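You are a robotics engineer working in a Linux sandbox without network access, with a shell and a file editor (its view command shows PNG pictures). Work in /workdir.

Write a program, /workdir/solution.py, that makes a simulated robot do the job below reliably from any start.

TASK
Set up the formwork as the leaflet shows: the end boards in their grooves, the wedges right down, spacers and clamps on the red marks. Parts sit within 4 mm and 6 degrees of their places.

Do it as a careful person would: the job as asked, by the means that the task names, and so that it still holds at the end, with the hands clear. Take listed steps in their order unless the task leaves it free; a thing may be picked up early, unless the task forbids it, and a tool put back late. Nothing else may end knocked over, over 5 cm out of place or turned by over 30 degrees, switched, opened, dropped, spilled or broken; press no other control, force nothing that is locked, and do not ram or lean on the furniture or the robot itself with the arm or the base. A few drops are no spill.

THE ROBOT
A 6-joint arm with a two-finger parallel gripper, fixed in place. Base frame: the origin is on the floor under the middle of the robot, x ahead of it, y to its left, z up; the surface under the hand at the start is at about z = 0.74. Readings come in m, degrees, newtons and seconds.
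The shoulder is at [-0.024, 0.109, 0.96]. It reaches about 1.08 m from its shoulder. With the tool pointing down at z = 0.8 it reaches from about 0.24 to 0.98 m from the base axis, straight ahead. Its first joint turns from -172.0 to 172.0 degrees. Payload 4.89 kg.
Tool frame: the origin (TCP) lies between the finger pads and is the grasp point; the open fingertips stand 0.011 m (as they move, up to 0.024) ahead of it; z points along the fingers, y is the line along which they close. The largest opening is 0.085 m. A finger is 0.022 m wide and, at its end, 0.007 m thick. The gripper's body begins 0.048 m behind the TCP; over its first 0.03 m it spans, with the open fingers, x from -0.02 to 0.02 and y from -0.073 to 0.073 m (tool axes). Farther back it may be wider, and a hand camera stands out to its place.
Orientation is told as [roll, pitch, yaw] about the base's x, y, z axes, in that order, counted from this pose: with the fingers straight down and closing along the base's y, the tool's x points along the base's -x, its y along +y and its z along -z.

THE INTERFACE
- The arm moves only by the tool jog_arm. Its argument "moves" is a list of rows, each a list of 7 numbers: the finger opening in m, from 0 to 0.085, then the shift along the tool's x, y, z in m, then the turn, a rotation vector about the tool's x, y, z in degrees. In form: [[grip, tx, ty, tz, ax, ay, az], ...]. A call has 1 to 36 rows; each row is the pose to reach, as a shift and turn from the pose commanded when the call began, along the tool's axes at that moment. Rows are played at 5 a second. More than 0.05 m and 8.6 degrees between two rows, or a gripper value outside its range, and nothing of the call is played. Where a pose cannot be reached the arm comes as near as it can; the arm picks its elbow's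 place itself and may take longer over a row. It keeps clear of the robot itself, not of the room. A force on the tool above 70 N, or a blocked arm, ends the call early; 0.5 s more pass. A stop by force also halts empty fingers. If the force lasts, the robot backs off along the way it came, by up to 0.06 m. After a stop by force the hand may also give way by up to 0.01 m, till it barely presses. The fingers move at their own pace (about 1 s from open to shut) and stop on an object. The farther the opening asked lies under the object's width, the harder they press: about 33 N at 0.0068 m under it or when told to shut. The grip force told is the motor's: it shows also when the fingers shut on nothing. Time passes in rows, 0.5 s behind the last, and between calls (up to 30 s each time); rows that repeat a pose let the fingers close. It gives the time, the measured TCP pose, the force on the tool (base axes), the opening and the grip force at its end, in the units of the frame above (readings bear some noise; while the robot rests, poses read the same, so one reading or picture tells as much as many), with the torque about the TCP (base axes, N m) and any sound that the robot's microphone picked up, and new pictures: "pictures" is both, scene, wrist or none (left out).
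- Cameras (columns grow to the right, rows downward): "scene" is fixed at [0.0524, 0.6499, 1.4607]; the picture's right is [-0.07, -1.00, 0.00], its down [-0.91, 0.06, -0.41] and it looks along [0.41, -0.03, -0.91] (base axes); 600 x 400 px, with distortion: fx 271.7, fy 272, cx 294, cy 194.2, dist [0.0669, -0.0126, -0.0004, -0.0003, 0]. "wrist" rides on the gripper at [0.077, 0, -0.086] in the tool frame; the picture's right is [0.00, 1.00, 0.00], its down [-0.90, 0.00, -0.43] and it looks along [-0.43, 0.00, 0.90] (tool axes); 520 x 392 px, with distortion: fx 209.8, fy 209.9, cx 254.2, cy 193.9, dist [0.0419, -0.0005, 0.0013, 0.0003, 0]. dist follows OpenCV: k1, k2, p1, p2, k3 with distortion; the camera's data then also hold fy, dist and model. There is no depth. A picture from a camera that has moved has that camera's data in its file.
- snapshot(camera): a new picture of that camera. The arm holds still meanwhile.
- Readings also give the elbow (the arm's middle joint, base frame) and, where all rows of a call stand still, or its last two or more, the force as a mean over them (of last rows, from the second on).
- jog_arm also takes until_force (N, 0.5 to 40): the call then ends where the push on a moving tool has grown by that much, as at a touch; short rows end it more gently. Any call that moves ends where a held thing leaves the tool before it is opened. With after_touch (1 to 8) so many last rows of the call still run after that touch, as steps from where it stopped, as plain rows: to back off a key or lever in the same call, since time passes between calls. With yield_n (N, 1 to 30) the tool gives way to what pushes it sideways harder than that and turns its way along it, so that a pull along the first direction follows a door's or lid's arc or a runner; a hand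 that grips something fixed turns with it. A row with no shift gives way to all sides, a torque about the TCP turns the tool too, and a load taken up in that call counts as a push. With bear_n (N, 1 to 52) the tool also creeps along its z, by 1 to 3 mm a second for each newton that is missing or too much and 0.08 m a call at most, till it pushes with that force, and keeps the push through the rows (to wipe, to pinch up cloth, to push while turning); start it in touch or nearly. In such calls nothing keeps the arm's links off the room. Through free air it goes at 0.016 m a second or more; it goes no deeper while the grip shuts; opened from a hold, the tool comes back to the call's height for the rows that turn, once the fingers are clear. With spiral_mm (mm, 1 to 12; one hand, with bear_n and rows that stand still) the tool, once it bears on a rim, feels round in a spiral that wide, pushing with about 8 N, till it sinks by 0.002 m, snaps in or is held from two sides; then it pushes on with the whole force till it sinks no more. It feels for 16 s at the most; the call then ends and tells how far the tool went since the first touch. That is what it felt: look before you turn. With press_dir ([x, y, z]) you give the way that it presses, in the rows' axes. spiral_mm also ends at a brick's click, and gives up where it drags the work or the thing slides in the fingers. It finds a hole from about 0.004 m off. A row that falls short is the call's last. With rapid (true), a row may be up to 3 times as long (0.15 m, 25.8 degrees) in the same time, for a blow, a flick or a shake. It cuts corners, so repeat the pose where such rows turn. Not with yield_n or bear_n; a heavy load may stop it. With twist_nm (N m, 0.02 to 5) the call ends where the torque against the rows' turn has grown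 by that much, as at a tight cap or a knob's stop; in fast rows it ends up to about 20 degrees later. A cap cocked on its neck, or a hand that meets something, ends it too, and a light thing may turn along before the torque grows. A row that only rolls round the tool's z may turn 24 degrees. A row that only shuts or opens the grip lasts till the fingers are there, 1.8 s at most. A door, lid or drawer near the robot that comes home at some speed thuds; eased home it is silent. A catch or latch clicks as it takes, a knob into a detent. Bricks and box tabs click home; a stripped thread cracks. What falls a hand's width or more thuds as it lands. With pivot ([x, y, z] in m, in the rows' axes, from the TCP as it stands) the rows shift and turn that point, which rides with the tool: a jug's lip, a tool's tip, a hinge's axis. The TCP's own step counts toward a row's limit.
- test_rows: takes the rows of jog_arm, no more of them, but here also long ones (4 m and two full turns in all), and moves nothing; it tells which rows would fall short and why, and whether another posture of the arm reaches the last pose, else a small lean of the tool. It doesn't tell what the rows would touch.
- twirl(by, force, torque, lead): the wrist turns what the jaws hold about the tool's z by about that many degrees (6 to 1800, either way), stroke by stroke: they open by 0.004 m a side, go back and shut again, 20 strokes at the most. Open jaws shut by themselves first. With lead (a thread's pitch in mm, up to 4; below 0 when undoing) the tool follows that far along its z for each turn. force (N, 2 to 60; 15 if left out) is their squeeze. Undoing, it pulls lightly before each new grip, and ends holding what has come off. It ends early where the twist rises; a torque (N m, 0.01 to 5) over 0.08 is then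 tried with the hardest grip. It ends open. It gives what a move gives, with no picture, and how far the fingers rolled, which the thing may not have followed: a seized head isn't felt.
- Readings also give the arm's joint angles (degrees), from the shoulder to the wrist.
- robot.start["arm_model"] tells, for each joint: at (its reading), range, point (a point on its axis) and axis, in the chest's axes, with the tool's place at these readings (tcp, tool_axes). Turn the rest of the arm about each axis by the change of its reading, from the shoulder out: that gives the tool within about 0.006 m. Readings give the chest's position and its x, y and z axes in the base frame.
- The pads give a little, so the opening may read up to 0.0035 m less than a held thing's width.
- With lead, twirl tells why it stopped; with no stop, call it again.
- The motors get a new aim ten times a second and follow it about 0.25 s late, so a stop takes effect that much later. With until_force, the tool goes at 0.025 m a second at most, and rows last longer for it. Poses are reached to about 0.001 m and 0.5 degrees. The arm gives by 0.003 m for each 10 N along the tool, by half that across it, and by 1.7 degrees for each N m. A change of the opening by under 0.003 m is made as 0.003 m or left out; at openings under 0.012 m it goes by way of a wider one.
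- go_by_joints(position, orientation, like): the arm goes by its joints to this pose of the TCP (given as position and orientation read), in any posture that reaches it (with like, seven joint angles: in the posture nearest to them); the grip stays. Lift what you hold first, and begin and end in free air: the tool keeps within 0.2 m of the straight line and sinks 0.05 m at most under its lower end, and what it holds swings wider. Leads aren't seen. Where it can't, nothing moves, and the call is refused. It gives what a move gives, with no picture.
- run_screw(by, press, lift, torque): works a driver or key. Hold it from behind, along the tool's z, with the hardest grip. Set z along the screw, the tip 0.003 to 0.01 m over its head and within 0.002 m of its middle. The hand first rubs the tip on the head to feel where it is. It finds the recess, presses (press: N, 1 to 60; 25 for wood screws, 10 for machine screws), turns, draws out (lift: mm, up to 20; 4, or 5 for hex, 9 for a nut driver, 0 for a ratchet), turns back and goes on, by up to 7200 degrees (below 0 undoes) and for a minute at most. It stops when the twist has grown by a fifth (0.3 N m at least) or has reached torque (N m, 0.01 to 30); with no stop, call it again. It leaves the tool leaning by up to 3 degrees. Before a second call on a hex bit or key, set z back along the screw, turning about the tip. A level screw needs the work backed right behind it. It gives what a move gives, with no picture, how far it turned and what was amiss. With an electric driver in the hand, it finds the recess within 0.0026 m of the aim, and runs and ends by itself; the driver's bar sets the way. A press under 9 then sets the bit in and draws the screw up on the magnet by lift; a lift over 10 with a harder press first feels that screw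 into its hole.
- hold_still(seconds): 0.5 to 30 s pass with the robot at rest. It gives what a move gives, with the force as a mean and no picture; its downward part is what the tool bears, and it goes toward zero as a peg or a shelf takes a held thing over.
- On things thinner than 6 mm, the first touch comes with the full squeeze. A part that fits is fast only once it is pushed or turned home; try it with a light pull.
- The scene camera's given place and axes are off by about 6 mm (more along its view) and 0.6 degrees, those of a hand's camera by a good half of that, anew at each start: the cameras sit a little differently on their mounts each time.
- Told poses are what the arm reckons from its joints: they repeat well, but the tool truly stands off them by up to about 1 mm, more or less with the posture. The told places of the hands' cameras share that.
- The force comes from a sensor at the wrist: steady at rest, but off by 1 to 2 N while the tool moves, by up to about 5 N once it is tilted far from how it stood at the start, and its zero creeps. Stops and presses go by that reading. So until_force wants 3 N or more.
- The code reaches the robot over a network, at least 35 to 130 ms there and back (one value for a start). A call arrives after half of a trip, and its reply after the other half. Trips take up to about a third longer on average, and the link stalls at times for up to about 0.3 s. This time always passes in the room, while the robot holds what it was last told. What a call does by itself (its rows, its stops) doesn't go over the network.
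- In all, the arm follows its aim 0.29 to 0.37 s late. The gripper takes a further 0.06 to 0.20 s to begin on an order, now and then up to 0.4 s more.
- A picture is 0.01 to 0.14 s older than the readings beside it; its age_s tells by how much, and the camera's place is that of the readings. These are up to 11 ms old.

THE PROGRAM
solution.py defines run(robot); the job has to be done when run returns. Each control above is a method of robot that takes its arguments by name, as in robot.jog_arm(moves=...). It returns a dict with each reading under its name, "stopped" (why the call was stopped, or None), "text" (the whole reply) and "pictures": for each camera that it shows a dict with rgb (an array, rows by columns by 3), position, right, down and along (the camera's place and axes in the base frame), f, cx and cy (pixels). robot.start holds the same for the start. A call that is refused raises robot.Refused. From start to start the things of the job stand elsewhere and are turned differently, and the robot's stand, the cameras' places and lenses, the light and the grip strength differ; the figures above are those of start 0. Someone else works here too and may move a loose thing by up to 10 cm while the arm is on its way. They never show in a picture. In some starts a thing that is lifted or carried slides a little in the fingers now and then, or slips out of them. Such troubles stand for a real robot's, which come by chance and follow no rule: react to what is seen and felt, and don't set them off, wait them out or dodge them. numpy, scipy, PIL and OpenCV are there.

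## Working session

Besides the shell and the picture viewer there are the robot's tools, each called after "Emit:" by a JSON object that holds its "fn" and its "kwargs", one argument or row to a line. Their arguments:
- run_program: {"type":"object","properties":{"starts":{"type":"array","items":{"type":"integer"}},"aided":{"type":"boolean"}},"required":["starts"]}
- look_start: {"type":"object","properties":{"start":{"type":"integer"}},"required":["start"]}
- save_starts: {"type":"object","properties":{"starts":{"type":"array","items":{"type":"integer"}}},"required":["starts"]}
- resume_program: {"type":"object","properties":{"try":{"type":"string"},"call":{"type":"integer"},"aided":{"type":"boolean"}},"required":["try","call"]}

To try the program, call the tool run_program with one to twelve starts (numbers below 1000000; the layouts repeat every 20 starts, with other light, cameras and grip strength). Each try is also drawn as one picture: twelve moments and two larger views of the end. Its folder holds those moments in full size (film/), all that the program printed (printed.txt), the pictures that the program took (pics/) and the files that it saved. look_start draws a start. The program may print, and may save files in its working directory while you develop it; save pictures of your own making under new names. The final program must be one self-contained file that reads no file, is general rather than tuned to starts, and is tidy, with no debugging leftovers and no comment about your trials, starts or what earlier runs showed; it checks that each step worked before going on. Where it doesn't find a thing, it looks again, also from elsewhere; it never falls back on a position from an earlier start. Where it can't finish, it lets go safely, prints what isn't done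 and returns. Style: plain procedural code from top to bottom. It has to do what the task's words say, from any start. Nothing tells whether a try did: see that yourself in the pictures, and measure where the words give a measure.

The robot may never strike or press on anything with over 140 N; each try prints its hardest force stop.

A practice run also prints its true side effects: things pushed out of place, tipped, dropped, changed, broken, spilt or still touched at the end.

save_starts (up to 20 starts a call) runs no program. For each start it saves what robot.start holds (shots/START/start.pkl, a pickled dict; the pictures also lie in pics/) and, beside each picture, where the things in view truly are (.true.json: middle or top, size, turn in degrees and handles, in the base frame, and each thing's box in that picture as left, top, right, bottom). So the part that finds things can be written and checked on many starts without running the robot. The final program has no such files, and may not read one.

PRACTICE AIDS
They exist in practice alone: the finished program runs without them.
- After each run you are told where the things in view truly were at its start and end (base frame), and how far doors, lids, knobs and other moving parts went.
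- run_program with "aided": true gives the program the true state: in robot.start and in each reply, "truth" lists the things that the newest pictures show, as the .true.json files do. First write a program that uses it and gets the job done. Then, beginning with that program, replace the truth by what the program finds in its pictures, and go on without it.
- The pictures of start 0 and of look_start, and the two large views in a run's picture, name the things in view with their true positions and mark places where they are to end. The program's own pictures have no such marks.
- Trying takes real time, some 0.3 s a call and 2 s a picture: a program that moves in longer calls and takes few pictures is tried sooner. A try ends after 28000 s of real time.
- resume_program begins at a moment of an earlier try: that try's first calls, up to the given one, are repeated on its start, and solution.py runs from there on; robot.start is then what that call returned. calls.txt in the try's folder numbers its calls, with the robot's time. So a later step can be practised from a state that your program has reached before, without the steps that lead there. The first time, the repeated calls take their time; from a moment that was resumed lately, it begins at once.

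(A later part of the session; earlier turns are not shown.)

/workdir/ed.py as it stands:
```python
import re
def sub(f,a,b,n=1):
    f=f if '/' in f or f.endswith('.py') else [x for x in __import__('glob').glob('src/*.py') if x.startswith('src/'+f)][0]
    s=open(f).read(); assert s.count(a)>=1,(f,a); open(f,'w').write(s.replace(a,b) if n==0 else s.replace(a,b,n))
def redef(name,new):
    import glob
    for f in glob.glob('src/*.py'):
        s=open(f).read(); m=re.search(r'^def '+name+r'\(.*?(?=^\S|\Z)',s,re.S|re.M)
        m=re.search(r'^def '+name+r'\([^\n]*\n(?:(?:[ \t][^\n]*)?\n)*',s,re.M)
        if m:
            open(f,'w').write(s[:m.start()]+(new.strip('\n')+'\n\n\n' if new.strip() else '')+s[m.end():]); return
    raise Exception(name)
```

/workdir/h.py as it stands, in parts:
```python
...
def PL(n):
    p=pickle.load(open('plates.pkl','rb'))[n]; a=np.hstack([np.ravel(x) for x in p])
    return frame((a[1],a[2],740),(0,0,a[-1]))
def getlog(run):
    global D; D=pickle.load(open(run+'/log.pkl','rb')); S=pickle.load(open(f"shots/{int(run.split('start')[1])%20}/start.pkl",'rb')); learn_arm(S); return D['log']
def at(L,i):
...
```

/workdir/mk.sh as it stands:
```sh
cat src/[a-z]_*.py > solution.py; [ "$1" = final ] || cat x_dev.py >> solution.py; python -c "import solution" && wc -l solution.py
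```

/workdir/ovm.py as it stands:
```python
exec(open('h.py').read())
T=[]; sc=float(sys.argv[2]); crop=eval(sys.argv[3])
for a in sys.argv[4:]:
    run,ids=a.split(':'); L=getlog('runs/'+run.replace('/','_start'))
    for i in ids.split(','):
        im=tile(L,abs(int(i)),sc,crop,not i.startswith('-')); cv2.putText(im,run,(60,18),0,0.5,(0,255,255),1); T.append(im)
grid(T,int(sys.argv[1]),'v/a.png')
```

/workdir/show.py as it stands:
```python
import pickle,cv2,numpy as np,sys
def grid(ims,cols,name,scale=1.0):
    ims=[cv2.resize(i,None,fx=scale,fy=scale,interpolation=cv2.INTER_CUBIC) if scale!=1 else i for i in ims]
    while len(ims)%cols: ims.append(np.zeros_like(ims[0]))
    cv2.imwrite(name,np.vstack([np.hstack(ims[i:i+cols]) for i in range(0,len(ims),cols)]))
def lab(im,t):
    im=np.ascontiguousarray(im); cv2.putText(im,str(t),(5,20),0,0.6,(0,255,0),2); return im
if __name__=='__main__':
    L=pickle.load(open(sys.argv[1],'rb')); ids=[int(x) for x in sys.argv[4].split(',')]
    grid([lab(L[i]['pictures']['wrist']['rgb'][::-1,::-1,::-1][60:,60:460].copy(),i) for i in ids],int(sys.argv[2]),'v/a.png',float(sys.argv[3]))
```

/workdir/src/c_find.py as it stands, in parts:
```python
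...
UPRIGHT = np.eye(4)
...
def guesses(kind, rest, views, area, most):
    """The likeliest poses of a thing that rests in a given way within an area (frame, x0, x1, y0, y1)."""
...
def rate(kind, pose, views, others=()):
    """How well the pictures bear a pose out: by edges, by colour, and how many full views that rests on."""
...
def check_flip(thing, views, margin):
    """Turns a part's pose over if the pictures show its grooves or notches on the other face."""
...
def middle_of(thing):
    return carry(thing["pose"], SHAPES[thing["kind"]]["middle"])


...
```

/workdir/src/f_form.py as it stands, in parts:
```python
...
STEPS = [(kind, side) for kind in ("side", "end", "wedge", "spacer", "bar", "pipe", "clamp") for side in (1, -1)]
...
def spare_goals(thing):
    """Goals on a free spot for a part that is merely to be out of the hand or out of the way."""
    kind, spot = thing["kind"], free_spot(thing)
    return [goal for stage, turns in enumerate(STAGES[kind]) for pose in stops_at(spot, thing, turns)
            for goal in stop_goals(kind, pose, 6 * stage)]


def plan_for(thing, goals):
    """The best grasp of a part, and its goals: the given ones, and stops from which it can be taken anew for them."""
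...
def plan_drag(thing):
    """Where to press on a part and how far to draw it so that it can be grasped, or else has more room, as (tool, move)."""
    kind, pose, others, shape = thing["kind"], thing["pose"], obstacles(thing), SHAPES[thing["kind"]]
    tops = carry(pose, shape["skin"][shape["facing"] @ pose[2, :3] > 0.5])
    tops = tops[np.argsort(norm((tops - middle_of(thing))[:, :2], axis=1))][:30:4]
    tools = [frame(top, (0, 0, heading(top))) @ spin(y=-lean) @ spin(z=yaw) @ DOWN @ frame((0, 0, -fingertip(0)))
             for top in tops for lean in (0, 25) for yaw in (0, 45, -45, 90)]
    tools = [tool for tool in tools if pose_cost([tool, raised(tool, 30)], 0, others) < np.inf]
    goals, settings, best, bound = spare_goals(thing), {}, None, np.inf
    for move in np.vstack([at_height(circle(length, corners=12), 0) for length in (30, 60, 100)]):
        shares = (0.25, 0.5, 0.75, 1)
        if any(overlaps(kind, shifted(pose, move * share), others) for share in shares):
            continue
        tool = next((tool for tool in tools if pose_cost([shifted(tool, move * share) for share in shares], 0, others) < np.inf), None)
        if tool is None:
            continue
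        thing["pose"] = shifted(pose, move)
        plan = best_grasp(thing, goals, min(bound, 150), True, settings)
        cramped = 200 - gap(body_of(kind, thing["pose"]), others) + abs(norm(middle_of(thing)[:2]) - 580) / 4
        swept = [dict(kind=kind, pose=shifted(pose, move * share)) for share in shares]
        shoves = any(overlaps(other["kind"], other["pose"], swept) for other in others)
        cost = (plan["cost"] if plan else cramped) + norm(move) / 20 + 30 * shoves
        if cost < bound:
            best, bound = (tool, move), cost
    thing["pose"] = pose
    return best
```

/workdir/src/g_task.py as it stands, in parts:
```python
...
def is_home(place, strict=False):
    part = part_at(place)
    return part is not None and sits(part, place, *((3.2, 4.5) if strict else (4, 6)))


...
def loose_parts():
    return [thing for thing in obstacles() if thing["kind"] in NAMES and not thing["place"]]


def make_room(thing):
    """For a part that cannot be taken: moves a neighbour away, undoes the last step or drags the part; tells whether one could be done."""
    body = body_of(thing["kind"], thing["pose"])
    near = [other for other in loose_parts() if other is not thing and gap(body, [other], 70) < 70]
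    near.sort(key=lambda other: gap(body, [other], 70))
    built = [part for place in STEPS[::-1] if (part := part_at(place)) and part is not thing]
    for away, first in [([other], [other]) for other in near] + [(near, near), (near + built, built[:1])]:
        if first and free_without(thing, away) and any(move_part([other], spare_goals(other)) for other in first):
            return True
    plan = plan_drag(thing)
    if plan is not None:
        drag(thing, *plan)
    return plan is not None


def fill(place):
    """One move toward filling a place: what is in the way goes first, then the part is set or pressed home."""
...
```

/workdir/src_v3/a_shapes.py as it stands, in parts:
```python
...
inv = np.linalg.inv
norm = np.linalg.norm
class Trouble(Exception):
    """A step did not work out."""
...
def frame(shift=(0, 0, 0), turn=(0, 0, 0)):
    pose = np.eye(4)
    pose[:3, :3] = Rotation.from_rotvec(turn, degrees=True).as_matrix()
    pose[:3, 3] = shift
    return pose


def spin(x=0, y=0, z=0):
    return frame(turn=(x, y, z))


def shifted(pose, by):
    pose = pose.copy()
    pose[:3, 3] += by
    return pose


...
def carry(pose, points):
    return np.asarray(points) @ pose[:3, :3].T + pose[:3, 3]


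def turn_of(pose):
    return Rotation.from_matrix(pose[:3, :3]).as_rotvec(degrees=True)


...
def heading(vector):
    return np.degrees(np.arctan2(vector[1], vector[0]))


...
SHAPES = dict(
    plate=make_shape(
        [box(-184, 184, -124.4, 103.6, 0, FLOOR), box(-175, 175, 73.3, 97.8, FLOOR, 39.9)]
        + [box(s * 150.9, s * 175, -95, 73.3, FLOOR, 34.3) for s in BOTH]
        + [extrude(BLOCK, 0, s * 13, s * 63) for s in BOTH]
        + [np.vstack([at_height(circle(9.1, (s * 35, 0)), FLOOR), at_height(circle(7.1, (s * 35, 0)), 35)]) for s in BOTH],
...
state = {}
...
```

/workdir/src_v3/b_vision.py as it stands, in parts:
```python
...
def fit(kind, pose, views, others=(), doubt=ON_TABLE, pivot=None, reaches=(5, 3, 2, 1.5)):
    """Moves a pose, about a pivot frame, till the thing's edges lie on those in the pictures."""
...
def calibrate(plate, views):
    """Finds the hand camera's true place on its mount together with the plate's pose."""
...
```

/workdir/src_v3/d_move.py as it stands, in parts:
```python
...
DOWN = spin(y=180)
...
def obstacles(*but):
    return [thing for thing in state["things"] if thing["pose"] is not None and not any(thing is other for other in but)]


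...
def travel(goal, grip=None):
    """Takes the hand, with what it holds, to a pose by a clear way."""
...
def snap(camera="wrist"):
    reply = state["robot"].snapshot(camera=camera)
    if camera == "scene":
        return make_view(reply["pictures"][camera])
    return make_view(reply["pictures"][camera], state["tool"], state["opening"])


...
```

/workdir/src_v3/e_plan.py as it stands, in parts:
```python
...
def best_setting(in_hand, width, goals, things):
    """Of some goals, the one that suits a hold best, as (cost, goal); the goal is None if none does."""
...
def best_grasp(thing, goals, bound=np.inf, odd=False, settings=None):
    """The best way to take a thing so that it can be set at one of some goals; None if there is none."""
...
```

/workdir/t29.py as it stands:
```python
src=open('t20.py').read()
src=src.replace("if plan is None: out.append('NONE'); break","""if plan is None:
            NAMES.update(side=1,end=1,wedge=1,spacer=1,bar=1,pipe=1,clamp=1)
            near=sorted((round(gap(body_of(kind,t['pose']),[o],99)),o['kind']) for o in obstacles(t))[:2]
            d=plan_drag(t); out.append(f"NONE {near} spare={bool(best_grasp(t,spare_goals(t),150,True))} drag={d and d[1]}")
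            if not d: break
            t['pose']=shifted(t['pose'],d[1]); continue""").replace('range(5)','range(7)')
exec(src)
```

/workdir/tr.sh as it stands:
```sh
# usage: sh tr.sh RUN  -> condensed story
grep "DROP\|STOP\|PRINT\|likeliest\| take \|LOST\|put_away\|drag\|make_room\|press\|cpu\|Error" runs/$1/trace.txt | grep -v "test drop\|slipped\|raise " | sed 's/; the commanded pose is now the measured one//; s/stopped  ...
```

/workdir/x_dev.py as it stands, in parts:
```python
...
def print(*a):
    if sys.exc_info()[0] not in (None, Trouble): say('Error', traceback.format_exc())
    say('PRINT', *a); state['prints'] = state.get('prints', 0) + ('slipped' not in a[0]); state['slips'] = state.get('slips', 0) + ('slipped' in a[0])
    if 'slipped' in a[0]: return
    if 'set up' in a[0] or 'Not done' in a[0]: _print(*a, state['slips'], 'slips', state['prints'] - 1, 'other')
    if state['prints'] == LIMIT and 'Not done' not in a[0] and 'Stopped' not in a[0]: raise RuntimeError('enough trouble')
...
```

```bash
cd /workdir && python - <<'E'
from ed import *
sub('f','''so that it can be grasped, or else has more room, as (tool, move)."""''','''so that it can be grasped, or else has more room, as (tool, move, can be)."""''')
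sub('f','''    goals, settings, best, bound = spare_goals(thing), {}, None, np.inf''','''    goals, settings, best, bound = spare_goals(thing), {}, (None, None, False), np.inf''')
sub('f','''            best, bound = (tool, move), cost''','''            best, bound = (tool, move, plan is not None), cost''')
sub('g','''    plan = plan_drag(thing)
    if plan is not None:
        drag(thing, *plan)
    return plan is not None
''','''    tool, move, frees = plan_drag(thing)
    if not frees and any(move_part([other], spare_goals(other)) for other in near):
        return True
    if tool is not None:
        drag(thing, tool, move)
    return tool is not None
''')
E
sed -i 's/if not d: break/if d[0] is None: break/' t29.py
sh mk.sh; cat > t33.py <<'E'
exec(open('h.py').read())
NAMES=dict(side="side board", end="end board", wedge="wedge", spacer="spacer", bar="bar", pipe="pipe", clamp="clamp")
L=getlog('runs/017_start71'); V=[at(L,i) for i in range(47,52)]; at(L,53)
pl=inv(state['plate']['pose'])
for t in loose_parts(): check_flip(t,V,0)
def move_part(parts,goals):
    plans = [(plan, goals) for thing in parts if (plan := best_grasp(thing, goals, 20))]
    plans = plans or [option for thing in parts if (option := plan_for(thing, goals))[0]]
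    if not plans: return False
    plan, goals = min(plans, key=lambda option: option[0]["cost"]); t=plan['thing']
    c,g=best_setting(inv(plan['grasp']),plan['width'],goals,obstacles(t))
    print('move',t['kind'],carry(pl,middle_of(t)),'->',g['place'] or (carry(pl@g['rest'],SHAPES[t['kind']]['middle']),g['rest'][2,:3].round()),flush=True)
    t.update(pose=g['rest'],place=g['place']); return True
def drag(t,tool,m): print('drag',t['kind'],carry(pl,middle_of(t)),pl[:3,:3]@m); t['pose']=shifted(t['pose'],m)
for i in range(14):
    place=next(p for p in STEPS if not is_home(p))
    if place[0]!='end': break
    fill(place)
E
time python t33.py
```

```text
2006 solution.py
drag end [277.23  73.78   7.27] [-30.     0.11   0.  ]
move end [291.73  -1.    23.07] -> (array([-440. , -300. ,    7.4]), array([ 0., -1.,  0.]))
move end [-440.  -300.     7.4] -> (array([-440.  , -300.02,   57.4 ]), array([-1.,  0.,  0.]))
move end [-440.   -300.02   57.4 ] -> ('end', 1)
move end [247.23  73.89   7.27] -> (array([-440. , -300. ,    7.4]), array([ 0., -1.,  0.]))
move end [-440.  -300.     7.4] -> (array([-440.  , -300.02,   57.4 ]), array([ 1.,  0., -0.]))
move end [-440.   -300.02   57.4 ] -> ('end', -1)
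real	0m36.627s
user	0m36.692s
sys	0m0.124s
```

```bash
cd /workdir && sed -i 's/^DROPS = .*/DROPS = 3/; s/^MOVES = .*/MOVES = 1/' x_dev.py && sh mk.sh
```

```text
2006 solution.py
```

Emit:
{"fn": "run_program", "kwargs": {
  "starts": [72,73,74,75,76,77,78,79],
  "aided": true
}}

```text
start 72: the program ran to its end; ended at 1377 s after 505 calls; force stops 0; side effects: none; picture: runs/018_start72/film.png
truly, at the start (base frame, m): side board middle [0.358, 0.676, 0.775], turned -130.0 degrees; end board middle [0.706, 0.364, 0.775], turned 33.0 degrees; oak wedge middle [0.797, 0.509, 0.782], turned -26.0 degrees; bar spacer middle [0.558, 0.283, 0.753], turned 171.0 degrees; reinforcing bar middle [0.226, 0.867, 0.757], turned -38.0 degrees; duct pipe middle [0.969, 0.367, 0.775], turned -169.0 degrees; form clamp middle [0.852, 0.248, 0.761], turned 121.0 degrees; side board middle [0.319, 0.74, 0.775], turned 50.0 degrees; end board middle [0.76, 0.37, 0.775], turned 46.0 degrees; oak wedge middle [0.838, 0.388, 0.788], turned -43.0 degrees; bar spacer middle [0.695, 0.271, 0.753], turned -48.0 degrees; reinforcing bar middle [0.258, 0.842, 0.757], turned -38.0 degrees; duct pipe middle [1.014, 0.277, 0.775], turned -154.0 degrees; form clamp middle [0.711, 0.093, 0.761], turned 151.0 degrees
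truly, at the end (base frame, m): side board middle [0.458, 0.472, 0.796], turned 135.0 degrees; end board middle [0.413, 0.603, 0.796], turned 135.0 degrees; oak wedge middle [0.472, 0.432, 0.804], turned 135.0 degrees; bar spacer middle [0.44, 0.577, 0.774], turned -135.0 degrees; reinforcing bar middle [0.485, 0.498, 0.783], turned -135.0 degrees; duct pipe middle [0.527, 0.491, 0.796], turned -153.0 degrees; form clamp middle [0.563, 0.456, 0.824], turned 135.0 degrees; side board middle [0.547, 0.56, 0.796], turned -45.0 degrees; end board middle [0.591, 0.427, 0.796], turned 134.0 degrees; oak wedge middle [0.418, 0.486, 0.804], turned -45.0 degrees; bar spacer middle [0.563, 0.455, 0.774], turned 45.0 degrees; reinforcing bar middle [0.519, 0.533, 0.783], turned -135.0 degrees; duct pipe middle [0.478, 0.541, 0.796], turned -126.0 degrees; form clamp middle [0.442, 0.576, 0.824], turned 135.0 degrees; leaflet middle [0.673, 0.788, 0.873], turned -49.0 degrees; wedge stand middle [0.814, 0.412, 0.758], turned -44.0 degrees
The formwork is set up. 3 slips 1 other

start 73: the program ran to its end; ended at 1839 s after 733 calls; force stops 0; side effects: none; picture: runs/018_start73/film.png
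truly, at the start (base frame, m): side board middle [0.595, 0.307, 0.775], turned 176.0 degrees; end board middle [0.587, -0.197, 0.775], turned 14.0 degrees; oak wedge middle [0.777, -0.168, 0.788], turned -105.0 degrees; bar spacer middle [0.357, -0.177, 0.753], turned -35.0 degrees; reinforcing bar middle [0.736, 0.498, 0.757], turned -99.0 degrees; duct pipe middle [0.842, -0.348, 0.775], turned -6.0 degrees; form clamp middle [0.634, -0.333, 0.761], turned -91.0 degrees; side board middle [0.61, 0.366, 0.775], turned 2.0 degrees; end board middle [0.653, -0.241, 0.775], turned -12.0 degrees; oak wedge middle [0.76, -0.234, 0.788], turned -105.0 degrees; bar spacer middle [0.474, -0.187, 0.753], turned 125.0 degrees; reinforcing bar middle [0.73, 0.458, 0.757], turned -99.0 degrees; duct pipe middle [0.821, 0.003, 0.775], turned -126.0 degrees; form clamp middle [0.581, -0.438, 0.761], turned -108.0 degrees; wedge stand middle [0.768, -0.201, 0.758], turned -105.0 degrees
truly, at the end (base frame, m): side board middle [0.558, 0.06, 0.796], turned 90.0 degrees; end board middle [0.62, -0.065, 0.796], turned -89.0 degrees; oak wedge middle [0.54, 0.023, 0.804], turned -90.0 degrees; bar spacer middle [0.62, 0.145, 0.774], turned 0.0 degrees; reinforcing bar middle [0.595, 0.06, 0.783], turned 180.0 degrees; duct pipe middle [0.62, 0.025, 0.796], turned 14.0 degrees; form clamp middle [0.62, 0.145, 0.824], turned -90.0 degrees; side board middle [0.682, 0.061, 0.796], turned -90.0 degrees; end board middle [0.62, 0.185, 0.796], turned -89.0 degrees; oak wedge middle [0.54, 0.098, 0.804], turned -90.0 degrees; bar spacer middle [0.619, -0.023, 0.774], turned 180.0 degrees; reinforcing bar middle [0.644, 0.06, 0.783], turned 180.0 degrees; duct pipe middle [0.62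, 0.095, 0.796], turned -112.0 degrees; form clamp middle [0.62, -0.025, 0.824], turned -90.0 degrees; leaflet middle [0.958, 0.035, 0.873], turned -90.0 degrees; wedge stand middle [0.769, -0.201, 0.758], turned -104.0 degrees
The formwork is set up. 3 slips 2 other

start 74: the program ran to its end; ended at 1163 s after 450 calls; force stops 0; side effects: none; picture: runs/018_start74/film.png
truly, at the start (base frame, m): side board middle [0.294, 0.635, 0.775], turned 43.0 degrees; end board middle [0.674, 0.32, 0.775], turned 52.0 degrees; oak wedge middle [0.616, 0.551, 0.782], turned 90.0 degrees; bar spacer middle [0.509, 0.187, 0.753], turned 106.0 degrees; reinforcing bar middle [0.205, 0.826, 0.757], turned -65.0 degrees; duct pipe middle [0.857, 0.527, 0.775], turned 126.0 degrees; form clamp middle [0.735, 0.198, 0.761], turned -45.0 degrees; side board middle [0.224, 0.679, 0.775], turned 47.0 degrees; end board middle [0.699, 0.359, 0.775], turned 53.0 degrees; oak wedge middle [0.794, 0.184, 0.782], turned 177.0 degrees; bar spacer middle [0.64, 0.267, 0.753], turned -62.0 degrees; reinforcing bar middle [0.223, 0.789, 0.757], turned -65.0 degrees; duct pipe middle [0.682, 0.509, 0.775], turned -117.0 degrees; form clamp middle [0.669, 0.03, 0.761], turned 111.0 degrees; wedge stand middle [0.778, 0.382, 0.758], turned -45.0 degrees; leaflet middle [0.675, 0.753, 0.873], turned -45.0 degrees
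truly, at the end (base frame, m): side board middle [0.423, 0.436, 0.796], turned 135.0 degrees; end board middle [0.556, 0.392, 0.796], turned 135.0 degrees; oak wedge middle [0.437, 0.397, 0.804], turned 135.0 degrees; bar spacer middle [0.406, 0.542, 0.774], turned -135.0 degrees; reinforcing bar middle [0.45, 0.463, 0.783], turned -135.0 degrees; duct pipe middle [0.442, 0.505, 0.796], turned 140.0 degrees; form clamp middle [0.407, 0.541, 0.824], turned -45.0 degrees; side board middle [0.512, 0.524, 0.796], turned -45.0 degrees; end board middle [0.378, 0.568, 0.796], turned 135.0 degrees; oak wedge middle [0.383, 0.45, 0.804], turned 135.0 degrees; bar spacer middle [0.527, 0.42, 0.774], turned 45.0 degrees; reinforcing bar middle [0.485, 0.499, 0.783], turned -135.0 degrees; duct pipe middle [0.491, 0.456, 0.796], turned -120.0 degrees; form clamp middle [0.527, 0.421, 0.824], turned 135.0 degrees; leaflet middle [0.675, 0.753, 0.873], turned -45.0 degrees; wedge stand middle [0.778, 0.382, 0.758], turned -45.0 degrees
The formwork is set up. 2 slips 1 other

start 75: the program ran to its end; ended at 2068 s after 765 calls; force stops 0; side effects: none; picture: runs/018_start75/film.png
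truly, at the start (base frame, m): side board middle [0.673, 0.291, 0.775], turned 165.0 degrees; end board middle [0.76, -0.159, 0.775], turned 8.0 degrees; oak wedge middle [0.811, -0.235, 0.782], turned -142.0 degrees; bar spacer middle [0.432, -0.224, 0.753], turned 72.0 degrees; reinforcing bar middle [0.693, 0.488, 0.757], turned -72.0 degrees; duct pipe middle [0.807, 0.05, 0.775], turned 101.0 degrees; form clamp middle [0.537, -0.325, 0.761], turned -87.0 degrees; side board middle [0.654, 0.375, 0.775], turned 4.0 degrees; end board middle [0.71, -0.201, 0.775], turned 11.0 degrees; oak wedge middle [0.988, -0.234, 0.757], turned 4.0 degrees; bar spacer middle [0.537, -0.186, 0.753], turned 121.0 degrees; reinforcing bar middle [0.706, 0.449, 0.757], turned -72.0 degrees; duct pipe middle [0.724, -0.448, 0.775], turned -179.0 degrees; form clamp middle [0.605, -0.406, 0.761], turned 83.0 degrees
truly, at the end (base frame, m): side board middle [0.557, 0.059, 0.796], turned 90.0 degrees; end board middle [0.62, 0.185, 0.796], turned 90.0 degrees; oak wedge middle [0.539, 0.022, 0.804], turned -90.0 degrees; bar spacer middle [0.621, -0.027, 0.774], turned -180.0 degrees; reinforcing bar middle [0.596, 0.06, 0.783], turned -180.0 degrees; duct pipe middle [0.62, 0.025, 0.796], turned 95.0 degrees; form clamp middle [0.62, 0.145, 0.824], turned -90.0 degrees; side board middle [0.683, 0.06, 0.796], turned -90.0 degrees; end board middle [0.621, -0.065, 0.796], turned 90.0 degrees; oak wedge middle [0.539, 0.098, 0.804], turned 90.0 degrees; bar spacer middle [0.621, 0.146, 0.774], turned 180.0 degrees; reinforcing bar middle [0.646, 0.06, 0.783], turned -180.0 degrees; duct pipe middle [0.62, 0.095, 0.796], turned 109.0 degrees; form clamp middle [0.62, -0.025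, 0.824], turned 90.0 degrees; leaflet middle [0.952, 0.135, 0.873], turned -87.0 degrees; bar rack middle [0.7, 0.47, 0.75], turned -72.0 degrees
The formwork is set up. 7 slips 1 other

start 76: the program ran to its end; ended at 1857 s after 665 calls; force stops 0; side effects: none; picture: runs/018_start76/film.png
truly, at the start (base frame, m): side board middle [0.615, 0.367, 0.775], turned -178.0 degrees; end board middle [0.644, -0.178, 0.775], turned 24.0 degrees; oak wedge middle [0.727, -0.125, 0.747], turned 25.0 degrees; bar spacer middle [0.439, -0.128, 0.753], turned -118.0 degrees; reinforcing bar middle [0.738, 0.549, 0.757], turned -61.0 degrees; duct pipe middle [0.796, 0.004, 0.775], turned -148.0 degrees; form clamp middle [0.577, -0.275, 0.761], turned -83.0 degrees; side board middle [0.665, 0.425, 0.775], turned -2.0 degrees; end board middle [0.697, -0.176, 0.775], turned 4.0 degrees; oak wedge middle [0.779, -0.265, 0.788], turned -79.0 degrees; bar spacer middle [0.555, -0.13, 0.753], turned -113.0 degrees; reinforcing bar middle [0.759, 0.513, 0.757], turned -61.0 degrees; duct pipe middle [0.743, -0.026, 0.775], turned 33.0 degrees; form clamp middle [0.482, -0.396, 0.761], turned -147.0 degrees; leaflet middle [0.945, 0.106, 0.873], turned -90.0 degrees
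truly, at the end (base frame, m): side board middle [0.557, 0.111, 0.796], turned -90.0 degrees; end board middle [0.62, -0.015, 0.796], turned 90.0 degrees; oak wedge middle [0.539, 0.149, 0.804], turned -90.0 degrees; bar spacer middle [0.62, 0.027, 0.774], turned 1.0 degrees; reinforcing bar middle [0.645, 0.111, 0.783], turned 180.0 degrees; duct pipe middle [0.62, 0.145, 0.796], turned -133.0 degrees; form clamp middle [0.62, 0.195, 0.824], turned -90.0 degrees; side board middle [0.682, 0.11, 0.796], turned -90.0 degrees; end board middle [0.619, 0.235, 0.796], turned 89.0 degrees; oak wedge middle [0.539, 0.073, 0.804], turned -90.0 degrees; bar spacer middle [0.62, 0.194, 0.774], turned 180.0 degrees; reinforcing bar middle [0.595, 0.11, 0.783], turned 180.0 degrees; duct pipe middle [0.62, 0.075, 0.796], turned 44.0 degrees; form clamp middle [0.62, 0.025, 0.824], turned -90.0 degrees; leaflet middle [0.945, 0.106, 0.873], turned -90.0 degrees; bar rack middle [0.748, 0.531, 0.75], turned -61.0 degrees
The formwork is set up. 4 slips 2 other

start 77: the program ran to its end; ended at 1130 s after 442 calls; force stops 0; side effects: none; picture: runs/018_start77/film.png
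truly, at the start (base frame, m): side board middle [0.336, 0.759, 0.775], turned 41.0 degrees; end board middle [0.614, 0.341, 0.775], turned 39.0 degrees; oak wedge middle [0.664, 0.471, 0.782], turned 77.0 degrees; bar spacer middle [0.449, 0.226, 0.753], turned -150.0 degrees; reinforcing bar middle [0.217, 0.917, 0.757], turned -76.0 degrees; duct pipe middle [0.833, 0.367, 0.775], turned 0.0 degrees; form clamp middle [0.672, 0.222, 0.761], turned -50.0 degrees; side board middle [0.213, 0.725, 0.775], turned 41.0 degrees; end board middle [0.674, 0.373, 0.775], turned 41.0 degrees; oak wedge middle [0.683, 0.528, 0.782], turned -70.0 degrees; bar spacer middle [0.593, 0.297, 0.753], turned -42.0 degrees; reinforcing bar middle [0.227, 0.877, 0.757], turned -76.0 degrees; duct pipe middle [0.786, 0.331, 0.775], turned -158.0 degrees; form clamp middle [0.734, 0.122, 0.761], turned 0.0 degrees
truly, at the end (base frame, m): side board middle [0.475, 0.56, 0.796], turned -45.0 degrees; end board middle [0.342, 0.605, 0.796], turned 135.0 degrees; oak wedge middle [0.401, 0.432, 0.804], turned 135.0 degrees; bar spacer middle [0.49, 0.457, 0.774], turned -135.0 degrees; reinforcing bar middle [0.413, 0.499, 0.783], turned -135.0 degrees; duct pipe middle [0.456, 0.491, 0.796], turned -136.0 degrees; form clamp middle [0.491, 0.456, 0.824], turned -45.0 degrees; side board middle [0.387, 0.472, 0.796], turned 135.0 degrees; end board middle [0.519, 0.428, 0.796], turned 135.0 degrees; oak wedge middle [0.347, 0.487, 0.804], turned -45.0 degrees; bar spacer middle [0.371, 0.576, 0.774], turned 45.0 degrees; reinforcing bar middle [0.449, 0.534, 0.783], turned -135.0 degrees; duct pipe middle [0.406, 0.541, 0.796], turned -122.0 degrees; form clamp middle [0.371,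 0.576, 0.824], turned 135.0 degrees; leaflet middle [0.679, 0.739, 0.873], turned -47.0 degrees; wedge stand middle [0.742, 0.417, 0.758], turned -45.0 degrees
The formwork is set up. 3 slips 1 other

start 78: the program ran to its end; ended at 2184 s after 807 calls; force stops 0; side effects: none; picture: runs/018_start78/film.png
truly, at the start (base frame, m): side board middle [0.699, 0.375, 0.775], turned -175.0 degrees; end board middle [0.614, -0.085, 0.775], turned 9.0 degrees; oak wedge middle [0.772, 0.113, 0.782], turned -24.0 degrees; bar spacer middle [0.435, 0.045, 0.753], turned 63.0 degrees; reinforcing bar middle [0.581, 0.563, 0.757], turned -76.0 degrees; duct pipe middle [0.451, -0.056, 0.775], turned 60.0 degrees; form clamp middle [0.62, -0.225, 0.761], turned -93.0 degrees; side board middle [0.625, 0.435, 0.775], turned -3.0 degrees; end board middle [0.693, -0.108, 0.775], turned -29.0 degrees; oak wedge middle [0.87, -0.15, 0.782], turned 123.0 degrees; bar spacer middle [0.557, -0.091, 0.753], turned -103.0 degrees; reinforcing bar middle [0.591, 0.523, 0.757], turned -76.0 degrees; duct pipe middle [0.619, -0.416, 0.775], turned 21.0 degrees; form clamp middle [0.502, -0.317, 0.761], turned 61.0 degrees
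truly, at the end (base frame, m): side board middle [0.683, 0.16, 0.796], turned -90.0 degrees; end board middle [0.381, 0.211, 0.775], turned 90.0 degrees; oak wedge middle [0.351, 0.451, 0.782], turned -60.0 degrees; bar spacer middle [0.411, 0.391, 0.753], turned 30.0 degrees; reinforcing bar middle [0.581, 0.563, 0.757], turned -76.0 degrees; duct pipe middle [0.451, -0.056, 0.775], turned 60.0 degrees; form clamp middle [0.62, -0.225, 0.761], turned -93.0 degrees; side board middle [0.557, 0.161, 0.796], turned 90.0 degrees; end board middle [0.621, 0.036, 0.796], turned -90.0 degrees; oak wedge middle [0.324, 0.346, 0.747], turned -140.0 degrees; bar spacer middle [0.557, -0.091, 0.753], turned -103.0 degrees; reinforcing bar middle [0.591, 0.523, 0.757], turned -76.0 degrees; duct pipe middle [0.619, -0.416, 0.775], turned 21.0 degrees; form clamp middle [0.502, -0.317, 0.761], turned 61.0 degrees; bar rack middle [0.586, 0.543, 0.75], turned -76.0 degrees
^^^^^^^^^^^^^^^^^^^^^^^^^^^^^^
RuntimeError: enough trouble

start 79: the program ran to its end; ended at 34 s after 11 calls; force stops 0; side effects: none; picture: runs/018_start79/film.png
truly, at the start (base frame, m): side board middle [0.631, 0.316, 0.775], turned 180.0 degrees; end board middle [0.633, -0.14, 0.775], turned 7.0 degrees; oak wedge middle [0.754, -0.119, 0.788], turned -83.0 degrees; bar spacer middle [0.43, -0.112, 0.753], turned -37.0 degrees; reinforcing bar middle [0.638, 0.513, 0.757], turned -77.0 degrees; duct pipe middle [0.63, -0.394, 0.775], turned 152.0 degrees; form clamp middle [0.589, -0.302, 0.761], turned -71.0 degrees; side board middle [0.574, 0.393, 0.775], turned 3.0 degrees; end board middle [0.683, -0.192, 0.775], turned 14.0 degrees; oak wedge middle [0.74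, -0.319, 0.782], turned 11.0 degrees; bar spacer middle [0.55, -0.156, 0.753], turned -103.0 degrees; reinforcing bar middle [0.647, 0.473, 0.757], turned -77.0 degrees; duct pipe middle [0.858, -0.157, 0.775], turned 25.0 degrees; form clamp middle [0.501, -0.4, 0.761], turned 111.0 degrees
truly, at the end (base frame, m): side board middle [0.631, 0.316, 0.775], turned 180.0 degrees; end board middle [0.633, -0.14, 0.775], turned 7.0 degrees; oak wedge middle [0.754, -0.119, 0.788], turned -83.0 degrees; bar spacer middle [0.43, -0.112, 0.753], turned -37.0 degrees; reinforcing bar middle [0.638, 0.513, 0.757], turned -77.0 degrees; duct pipe middle [0.63, -0.394, 0.775], turned 152.0 degrees; form clamp middle [0.589, -0.302, 0.761], turned -71.0 degrees; side board middle [0.574, 0.393, 0.775], turned 3.0 degrees; end board middle [0.683, -0.192, 0.775], turned 14.0 degrees; oak wedge middle [0.74, -0.319, 0.782], turned 11.0 degrees; bar spacer middle [0.55, -0.156, 0.753], turned -103.0 degrees; reinforcing bar middle [0.647, 0.473, 0.757], turned -77.0 degrees; duct pipe middle [0.858, -0.157, 0.775], turned 25.0 degrees; form clamp middle [0.501, -0.4, 0.761], turned 111.0 degrees; leaflet middle [0.935, 0.149, 0.873], turned -100.0 degrees; wedge stand middle [0.758, -0.152, 0.758], turned -83.0 degrees
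Not done: side board, side board, end board, end board, wedge, wedge, spacer, spacer, bar, bar, pipe, pipe, clamp, clamp 0 slips 1 other
```

```bash
cd /workdir; cat runs/018_start79/trace.txt | cut -c1-200; cat runs/018_start79/calls.txt | cut -c1-120; python ovm.py 3 1 "(0,520,0,392)" 018/79:0,1,2,3,4; echo; sh tr.sh 018_start78
```

```text
[34 c11 p5] PRINT Stopped: the base plate could not be measured
[34 c11 p5] PRINT Not done: side board, side board, end board, end board, wedge, wedge, spacer, spacer, bar, bar, pipe, pipe, clamp, clamp
[34 c11 p5] cpu 7 wall jog/snap [16.  5.]
1 9.1 s jog_arm
2 9.2 s snapshot
3 12.0 s jog_arm
4 12.1 s snapshot
5 17.7 s jog_arm
6 17.8 s snapshot
7 22.4 s jog_arm
8 22.5 s snapshot
9 30.5 s jog_arm
10 34.2 s jog_arm
11 34.3 s snapshot

[162 p22] DROP side 0.0
[200 p27] likeliest 5 0.73 side [-0 -66 55] up[0.0, 0.0, 1]
[254 p32] likeliest 5 0.72 side [-0 -66 55] up[-0.0, 0.0, 1]
[511 p60] DROP spacer 0.0
[544 p65] likeliest 5 0.58 spacer [79 0 34] up[0.0, -0.0, -1]
[588 p70] likeliest 5 0.63 spacer [78 -0 34] up[0.0, -0.0, -1]
[610 p72] make_room spacer [78 -0 34] up[0.0, 0.0, 1]
[610 p72] take wedge [-38 -81 63] up[-0.0, 0.06, 1] cost 1 slant 3 35 51
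[658 p78] make_room spacer [78 -0 34] up[0.0, 0.0, 1]
[658 p78] take wedge [38. -81. 63] up[0.0, 0.06, 1] cost 1 slant 3 35 51
[684 p79] DROP wedge 0.0
[714 p84] likeliest 5 0.13 wedge [94 -14 67] up[-0.0, 0.0, 1]
[839 p111] likeliest 5 0.68 wedge [-186 -297 5] up[0.01, -1.0, 0.08]
[879 p116] likeliest 5 0.85 wedge [-184 -296 7] up[0.0, 1.0, 0.06]
[896 p118] make_room spacer [78 -0 34] up[0.0, 0.0, 1]
[947 p124] make_room spacer [78 -0 34] up[0.0, 0.0, 1]
[1108 p144] review wedge LOST [-152 -269 5] [86 -0 -49]
[1108 p144] PRINT end board: things are not where they were
[1133 p149] likeliest 5 0.39 wedge [-185 -295 7] up[0.12, -0.99, 0.05]
[1170 p154] likeliest 5 0.85 wedge [-184 -296 7] up[0.0, 1.0, 0.06]
[1190 p157] review wedge LOST [-152 -269 4] [86 -0 -49]
[1190 p157] PRINT end board: things are not where they were
[1215 p162] likeliest 5 0.52 wedge [-184 -296 7] up[0.0, 1.0, 0.06]
[1251 p167] likeliest 5 0.85 wedge [-184 -296 7] up[0.0, 1.0, 0.06]
[1267 p169] DROP (moved) end [-50 -239 34] up[-0.0, -0.0, 1] -> [-89 -256 34] up[-0.0, -0.0, 1]
[1270 p170] review end LOST [-89 -256 -0] [-0 0. 80]
[1270 p170] PRINT end board: things are not where they were
[1291 p175] review wedge LOST [-152 -269 4] [86 -0 -50. ]
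[1291 p175] likeliest 5 0.78 end [-50. -239 35. ] up[-0.0, -0.0, 1]
[1335 p180] likeliest 5 0.78 end [-50 -239 35] up[-0.0, -0.0, 1]
[1335 p180] likeliest 5 0.14 wedge [-187. -296 10] up[0.23, 0.97, 0.02]
[1476 p207] likeliest 5 0.75 wedge [-185 -296 5] up[0.04, 1.0, 0.07]
[1515 p212] likeliest 5 0.85 wedge [-184 -296 7] up[0.0, 1.0, 0.06]
[1535 p215] review wedge LOST [-152 -269 5. ] [86 -0 -49]
[1535 p215] PRINT end board: things are not where they were
[1560 p220] likeliest 5 0.47 wedge [-185 -295 6] up[0.13, -0.99, 0.05]
[1596 p225] likeliest 5 0.85 wedge [-184 -296 7] up[0.0, 1.0, 0.06]
[1615 p228] review wedge LOST [-152 -269 5. ] [86 -0 -49]
[1615 p228] PRINT end board: things are not where they were
[1640 p233] likeliest 5 0.44 wedge [-185 -295 7] up[0.12, -0.99, 0.05]
[1677 p238] likeliest 5 0.85 wedge [-184 -296 7] up[0.0, 1.0, 0.06]
[1696 p241] review wedge LOST [-152 -269 5. ] [86 -0 -49]
[1696 p241] PRINT end board: things are not where they were
[1721 p246] likeliest 5 0.29 wedge [-185 -296 3] up[-0.0, 1.0, 0.06]
[1842 p273] likeliest 5 0.74 wedge [-185 -296 5] up[0.04, 1.0, 0.07]
[1880 p278] likeliest 5 0.85 wedge [-184 -296 7] up[0.0, 1.0, 0.06]
[1900 p281] review wedge LOST [-152 -269 4] [86 -0 -49]
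[1900 p281] PRINT end board: things are not where they were
[1925 p286] likeliest 5 0.31 wedge [-184 -296 8. ] up[-0.0, 1.0, 0.06]
[1961 p291] likeliest 5 0.85 wedge [-184 -296 7] up[0.0, 1.0, 0.06]
[1981 p294] review wedge LOST [-152 -269 4] [86 -0 -49]
[1981 p294] PRINT end board: things are not where they were
[2006 p299] likeliest 5 0.29 wedge [-184 -296 6] up[0.0, 1.0, 0.06]
[2127 p326] likeliest 5 0.31 wedge [-186. -297 5] up[-0.05, -1.0, 0.08]
[2164 p331] likeliest 5 0.85 wedge [-184 -296 7] up[0.0, 1.0, 0.06]
[2184 p334] review wedge LOST [-152 -269 4] [86 -0 -49]
[2184 p334] PRINT end board: things are not where they were
 if not move_part(parts, goals_for(place)) and not any(make_room(thing) for thing in parts):
RuntimeError: enough trouble
[2184 p334] cpu 530 wall jog/snap [1317. 312.]
```

View /workdir/v/a.png

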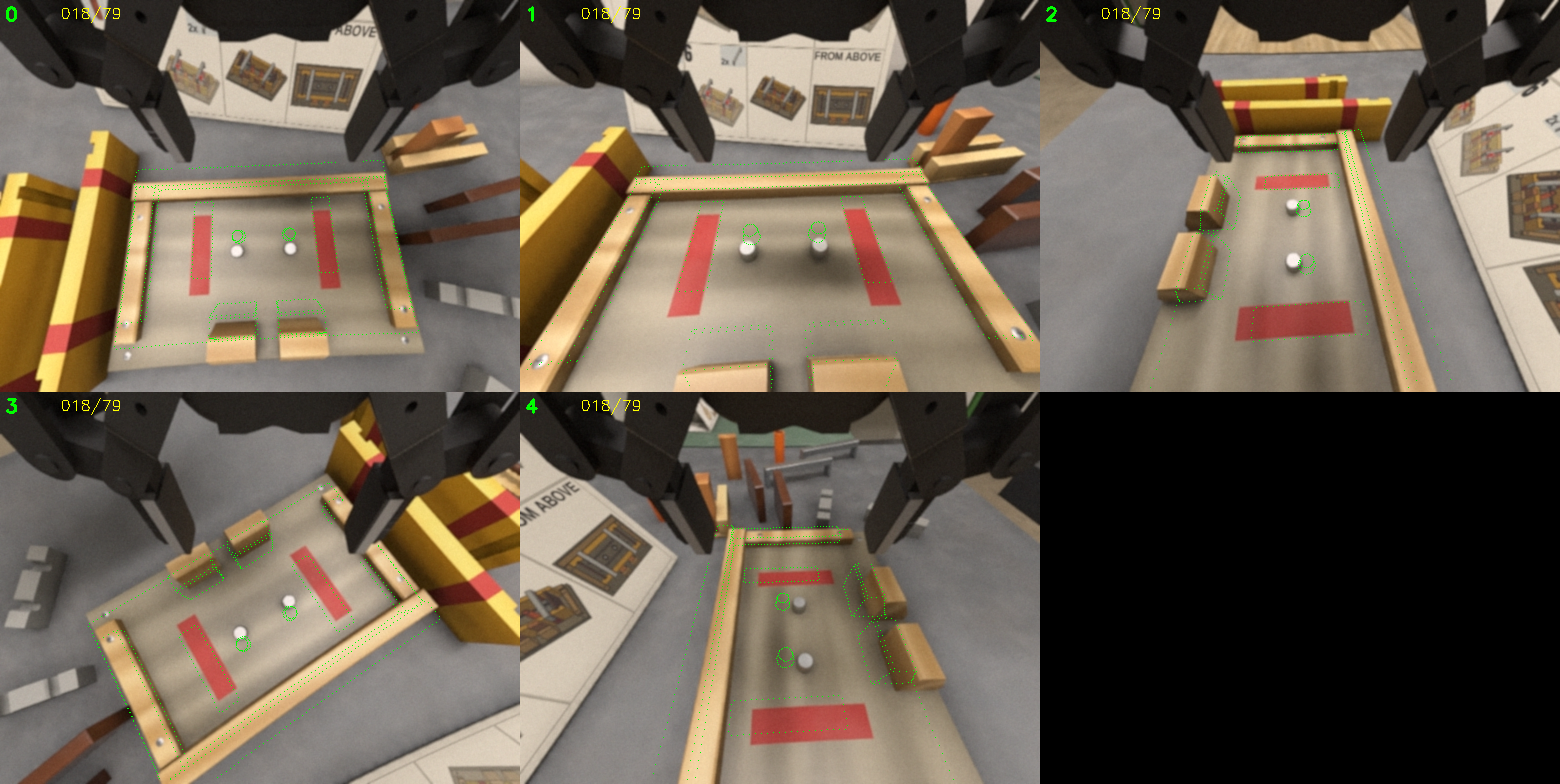

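```bash
cd /workdir && python - <<'E'
from ed import *
redef('find_plate','''
def plate_in(views, area):
    """The plate's pose in some pictures, if they show it."""
    poses = [fit("plate", guess @ spin(z=turn), views, doubt=(20, 20, 6, 0.5, 0.5, 5), reaches=(3, 2, 1.5))
             for guess in guesses("plate", UPRIGHT, views, area, 4) for turn in (0, 180)]
    pose = max(poses, key=lambda each: rate("plate", each, views)[0], default=None)
    if pose is None or rate("plate", pose, views)[0] < 0.45:
        return None
    return frame((*pose[:2, 3], state["table"]), (0, 0, heading(pose[:3, 0])))


def find_plate(first):
    """Finds the plate in the scene picture, else with the hand camera from high up."""
    views = [first]
    for swing in (None, 20, 60, -20, -60):
        if swing is not None:
            travel(spin(z=swing) @ frame((480, 0, state["table"] + 340)) @ DOWN, 85)
            views = [snap("scene"), snap()]
        pose = plate_in(views, (frame((0, 0, state["table"])), 100, 900, -700, 900))
        if pose is not None:
            return pose
    raise Trouble("the base plate was not found")
''')
E
cat > t34.py <<'E'
exec(open('h.py').read())
for run in sys.argv[1:]:
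    L=getlog(run); V=[at(L,i) for i in range(5)]; p0=L[0]['things'][0]['pose']; n=int(run.split('start')[1])%20
    state['mount']=np.eye(4); t0=time.time()
    out=[]
    for W in (V,V[:1]):
        p=plate_in(W,(p0,-90,90,-90,90)); out.append(None if p is None else f"{(inv(PL(n))@p)[:2,3]} {turn_of(inv(PL(n))@p)[2]:.1f} r{rate('plate',p,W)[0]:.2f}")
    pl=dict(pose=plate_in(V,(p0,-90,90,-90,90))); calibrate(pl,V)
    print(run[5:],(inv(PL(n))@p0)[:2,3].round(),'%.1f'%turn_of(inv(PL(n))@p0)[2],'|',*out,'|',(inv(PL(n))@pl['pose'])[:3,3],'r%.2f'%rate('plate',pl['pose'],V)[0],'was','%.2f'%norm(pl['pose'][:3,3]-D['plate']['pose'][:3,3]),f'{time.time()-t0:.0f}s',flush=True)
E
export OMP_NUM_THREADS=1 OPENBLAS_NUM_THREADS=1; (python t34.py runs/018_* runs/015_* > /tmp/a.txt & python t34.py runs/017_* > /tmp/b.txt; wait; cat /tmp/a.txt /tmp/b.txt)
```

```text
018_start72 [-9. -4.] -0.7 | [-5.1  -3.04] -0.5 r0.61 [-5.32 -0.95] -0.0 r0.76 | [-4.2  -3.33 -0.64] r0.87 was 0.00 6s
018_start73 [13.  8.] -0.6 | [-1.78  9.83] 0.1 r0.33 [-0.17  5.77] 0.6 r0.41 | [-0.39  9.88 -0.2 ] r0.86 was 0.00 6s
018_start74 [4. 3.] -0.3 | [ 4.76 -0.58] -0.4 r0.55 [ 6.86 -0.46] -0.3 r0.78 | [3.83 0.96 0.05] r0.88 was 0.00 5s
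017_start60 [-1. -1.] 0.3 | [-3.98 -2.78] 0.4 r0.68 [-3.66 -2.76] 0.4 r0.82 | [-4.92 -1.55 -0.66] r0.87 was 0.00 6s
017_start61 [-7.  5.] 0.2 | [10.09  2.62] -0.3 r0.52 [10.44  3.53] -0.3 r0.83 | [5.94 1.75 0.26] r0.84 was 0.01 6s
017_start62 [-3. -2.] -0.1 | [-2.31 -0.18] -0.2 r0.49 [-2.3  -1.82] -0.2 r0.76 | [-3.66  1.83 -0.08] r0.84 was 0.00 5s
017_start63 [ -7. -11.] 0.2 | [-6.68 -7.15] 0.1 r0.64 [-6.76 -7.1 ] 0.1 r0.85 | [-7.41 -4.76 -0.32] r0.86 was 0.00 6sTraceback (most recent call last):
  File "/workdir/t34.py", line 8, in <module>
    pl=dict(pose=plate_in(V,(p0,-90,90,-90,90))); calibrate(pl,V)
                                                  ~~~~~~~~~^^^^^^
  File "src/b_vision.py", line 190, in calibrate
    rows = [rows_from_afar(view, plate["pose"]) if reach > 5 else measure(view, "plate", plate["pose"], (), reach) for view in views]
            ~~~~~~~~~~~~~~^^^^^^^^^^^^^^^^^^^^^
  File "src/b_vision.py", line 177, in rows_from_afar
    fits = [fit("plate", shifted(pose, (x, y, 0)), [view], (), (10, 10, 10, 0.2, 0.2, 1), reaches=(4, 3, 2))
                         ~~~~~~~^^^^^^^^^^^^^^^^^
  File "src/a_shapes.py", line 42, in shifted
    pose = pose.copy()
           ^^^^^^^^^
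AttributeError: 'NoneType' object has no attribute 'copy'
Traceback (most recent call last):
  File "/workdir/t34.py", line 3, in <module>
    L=getlog(run); V=[at(L,i) for i in range(5)]; p0=L[0]['things'][0]['pose']; n=int(run.split('start')[1])%20
                                                     ~~~~~~~~~~~~~~^^^
IndexError: list index out of range
```

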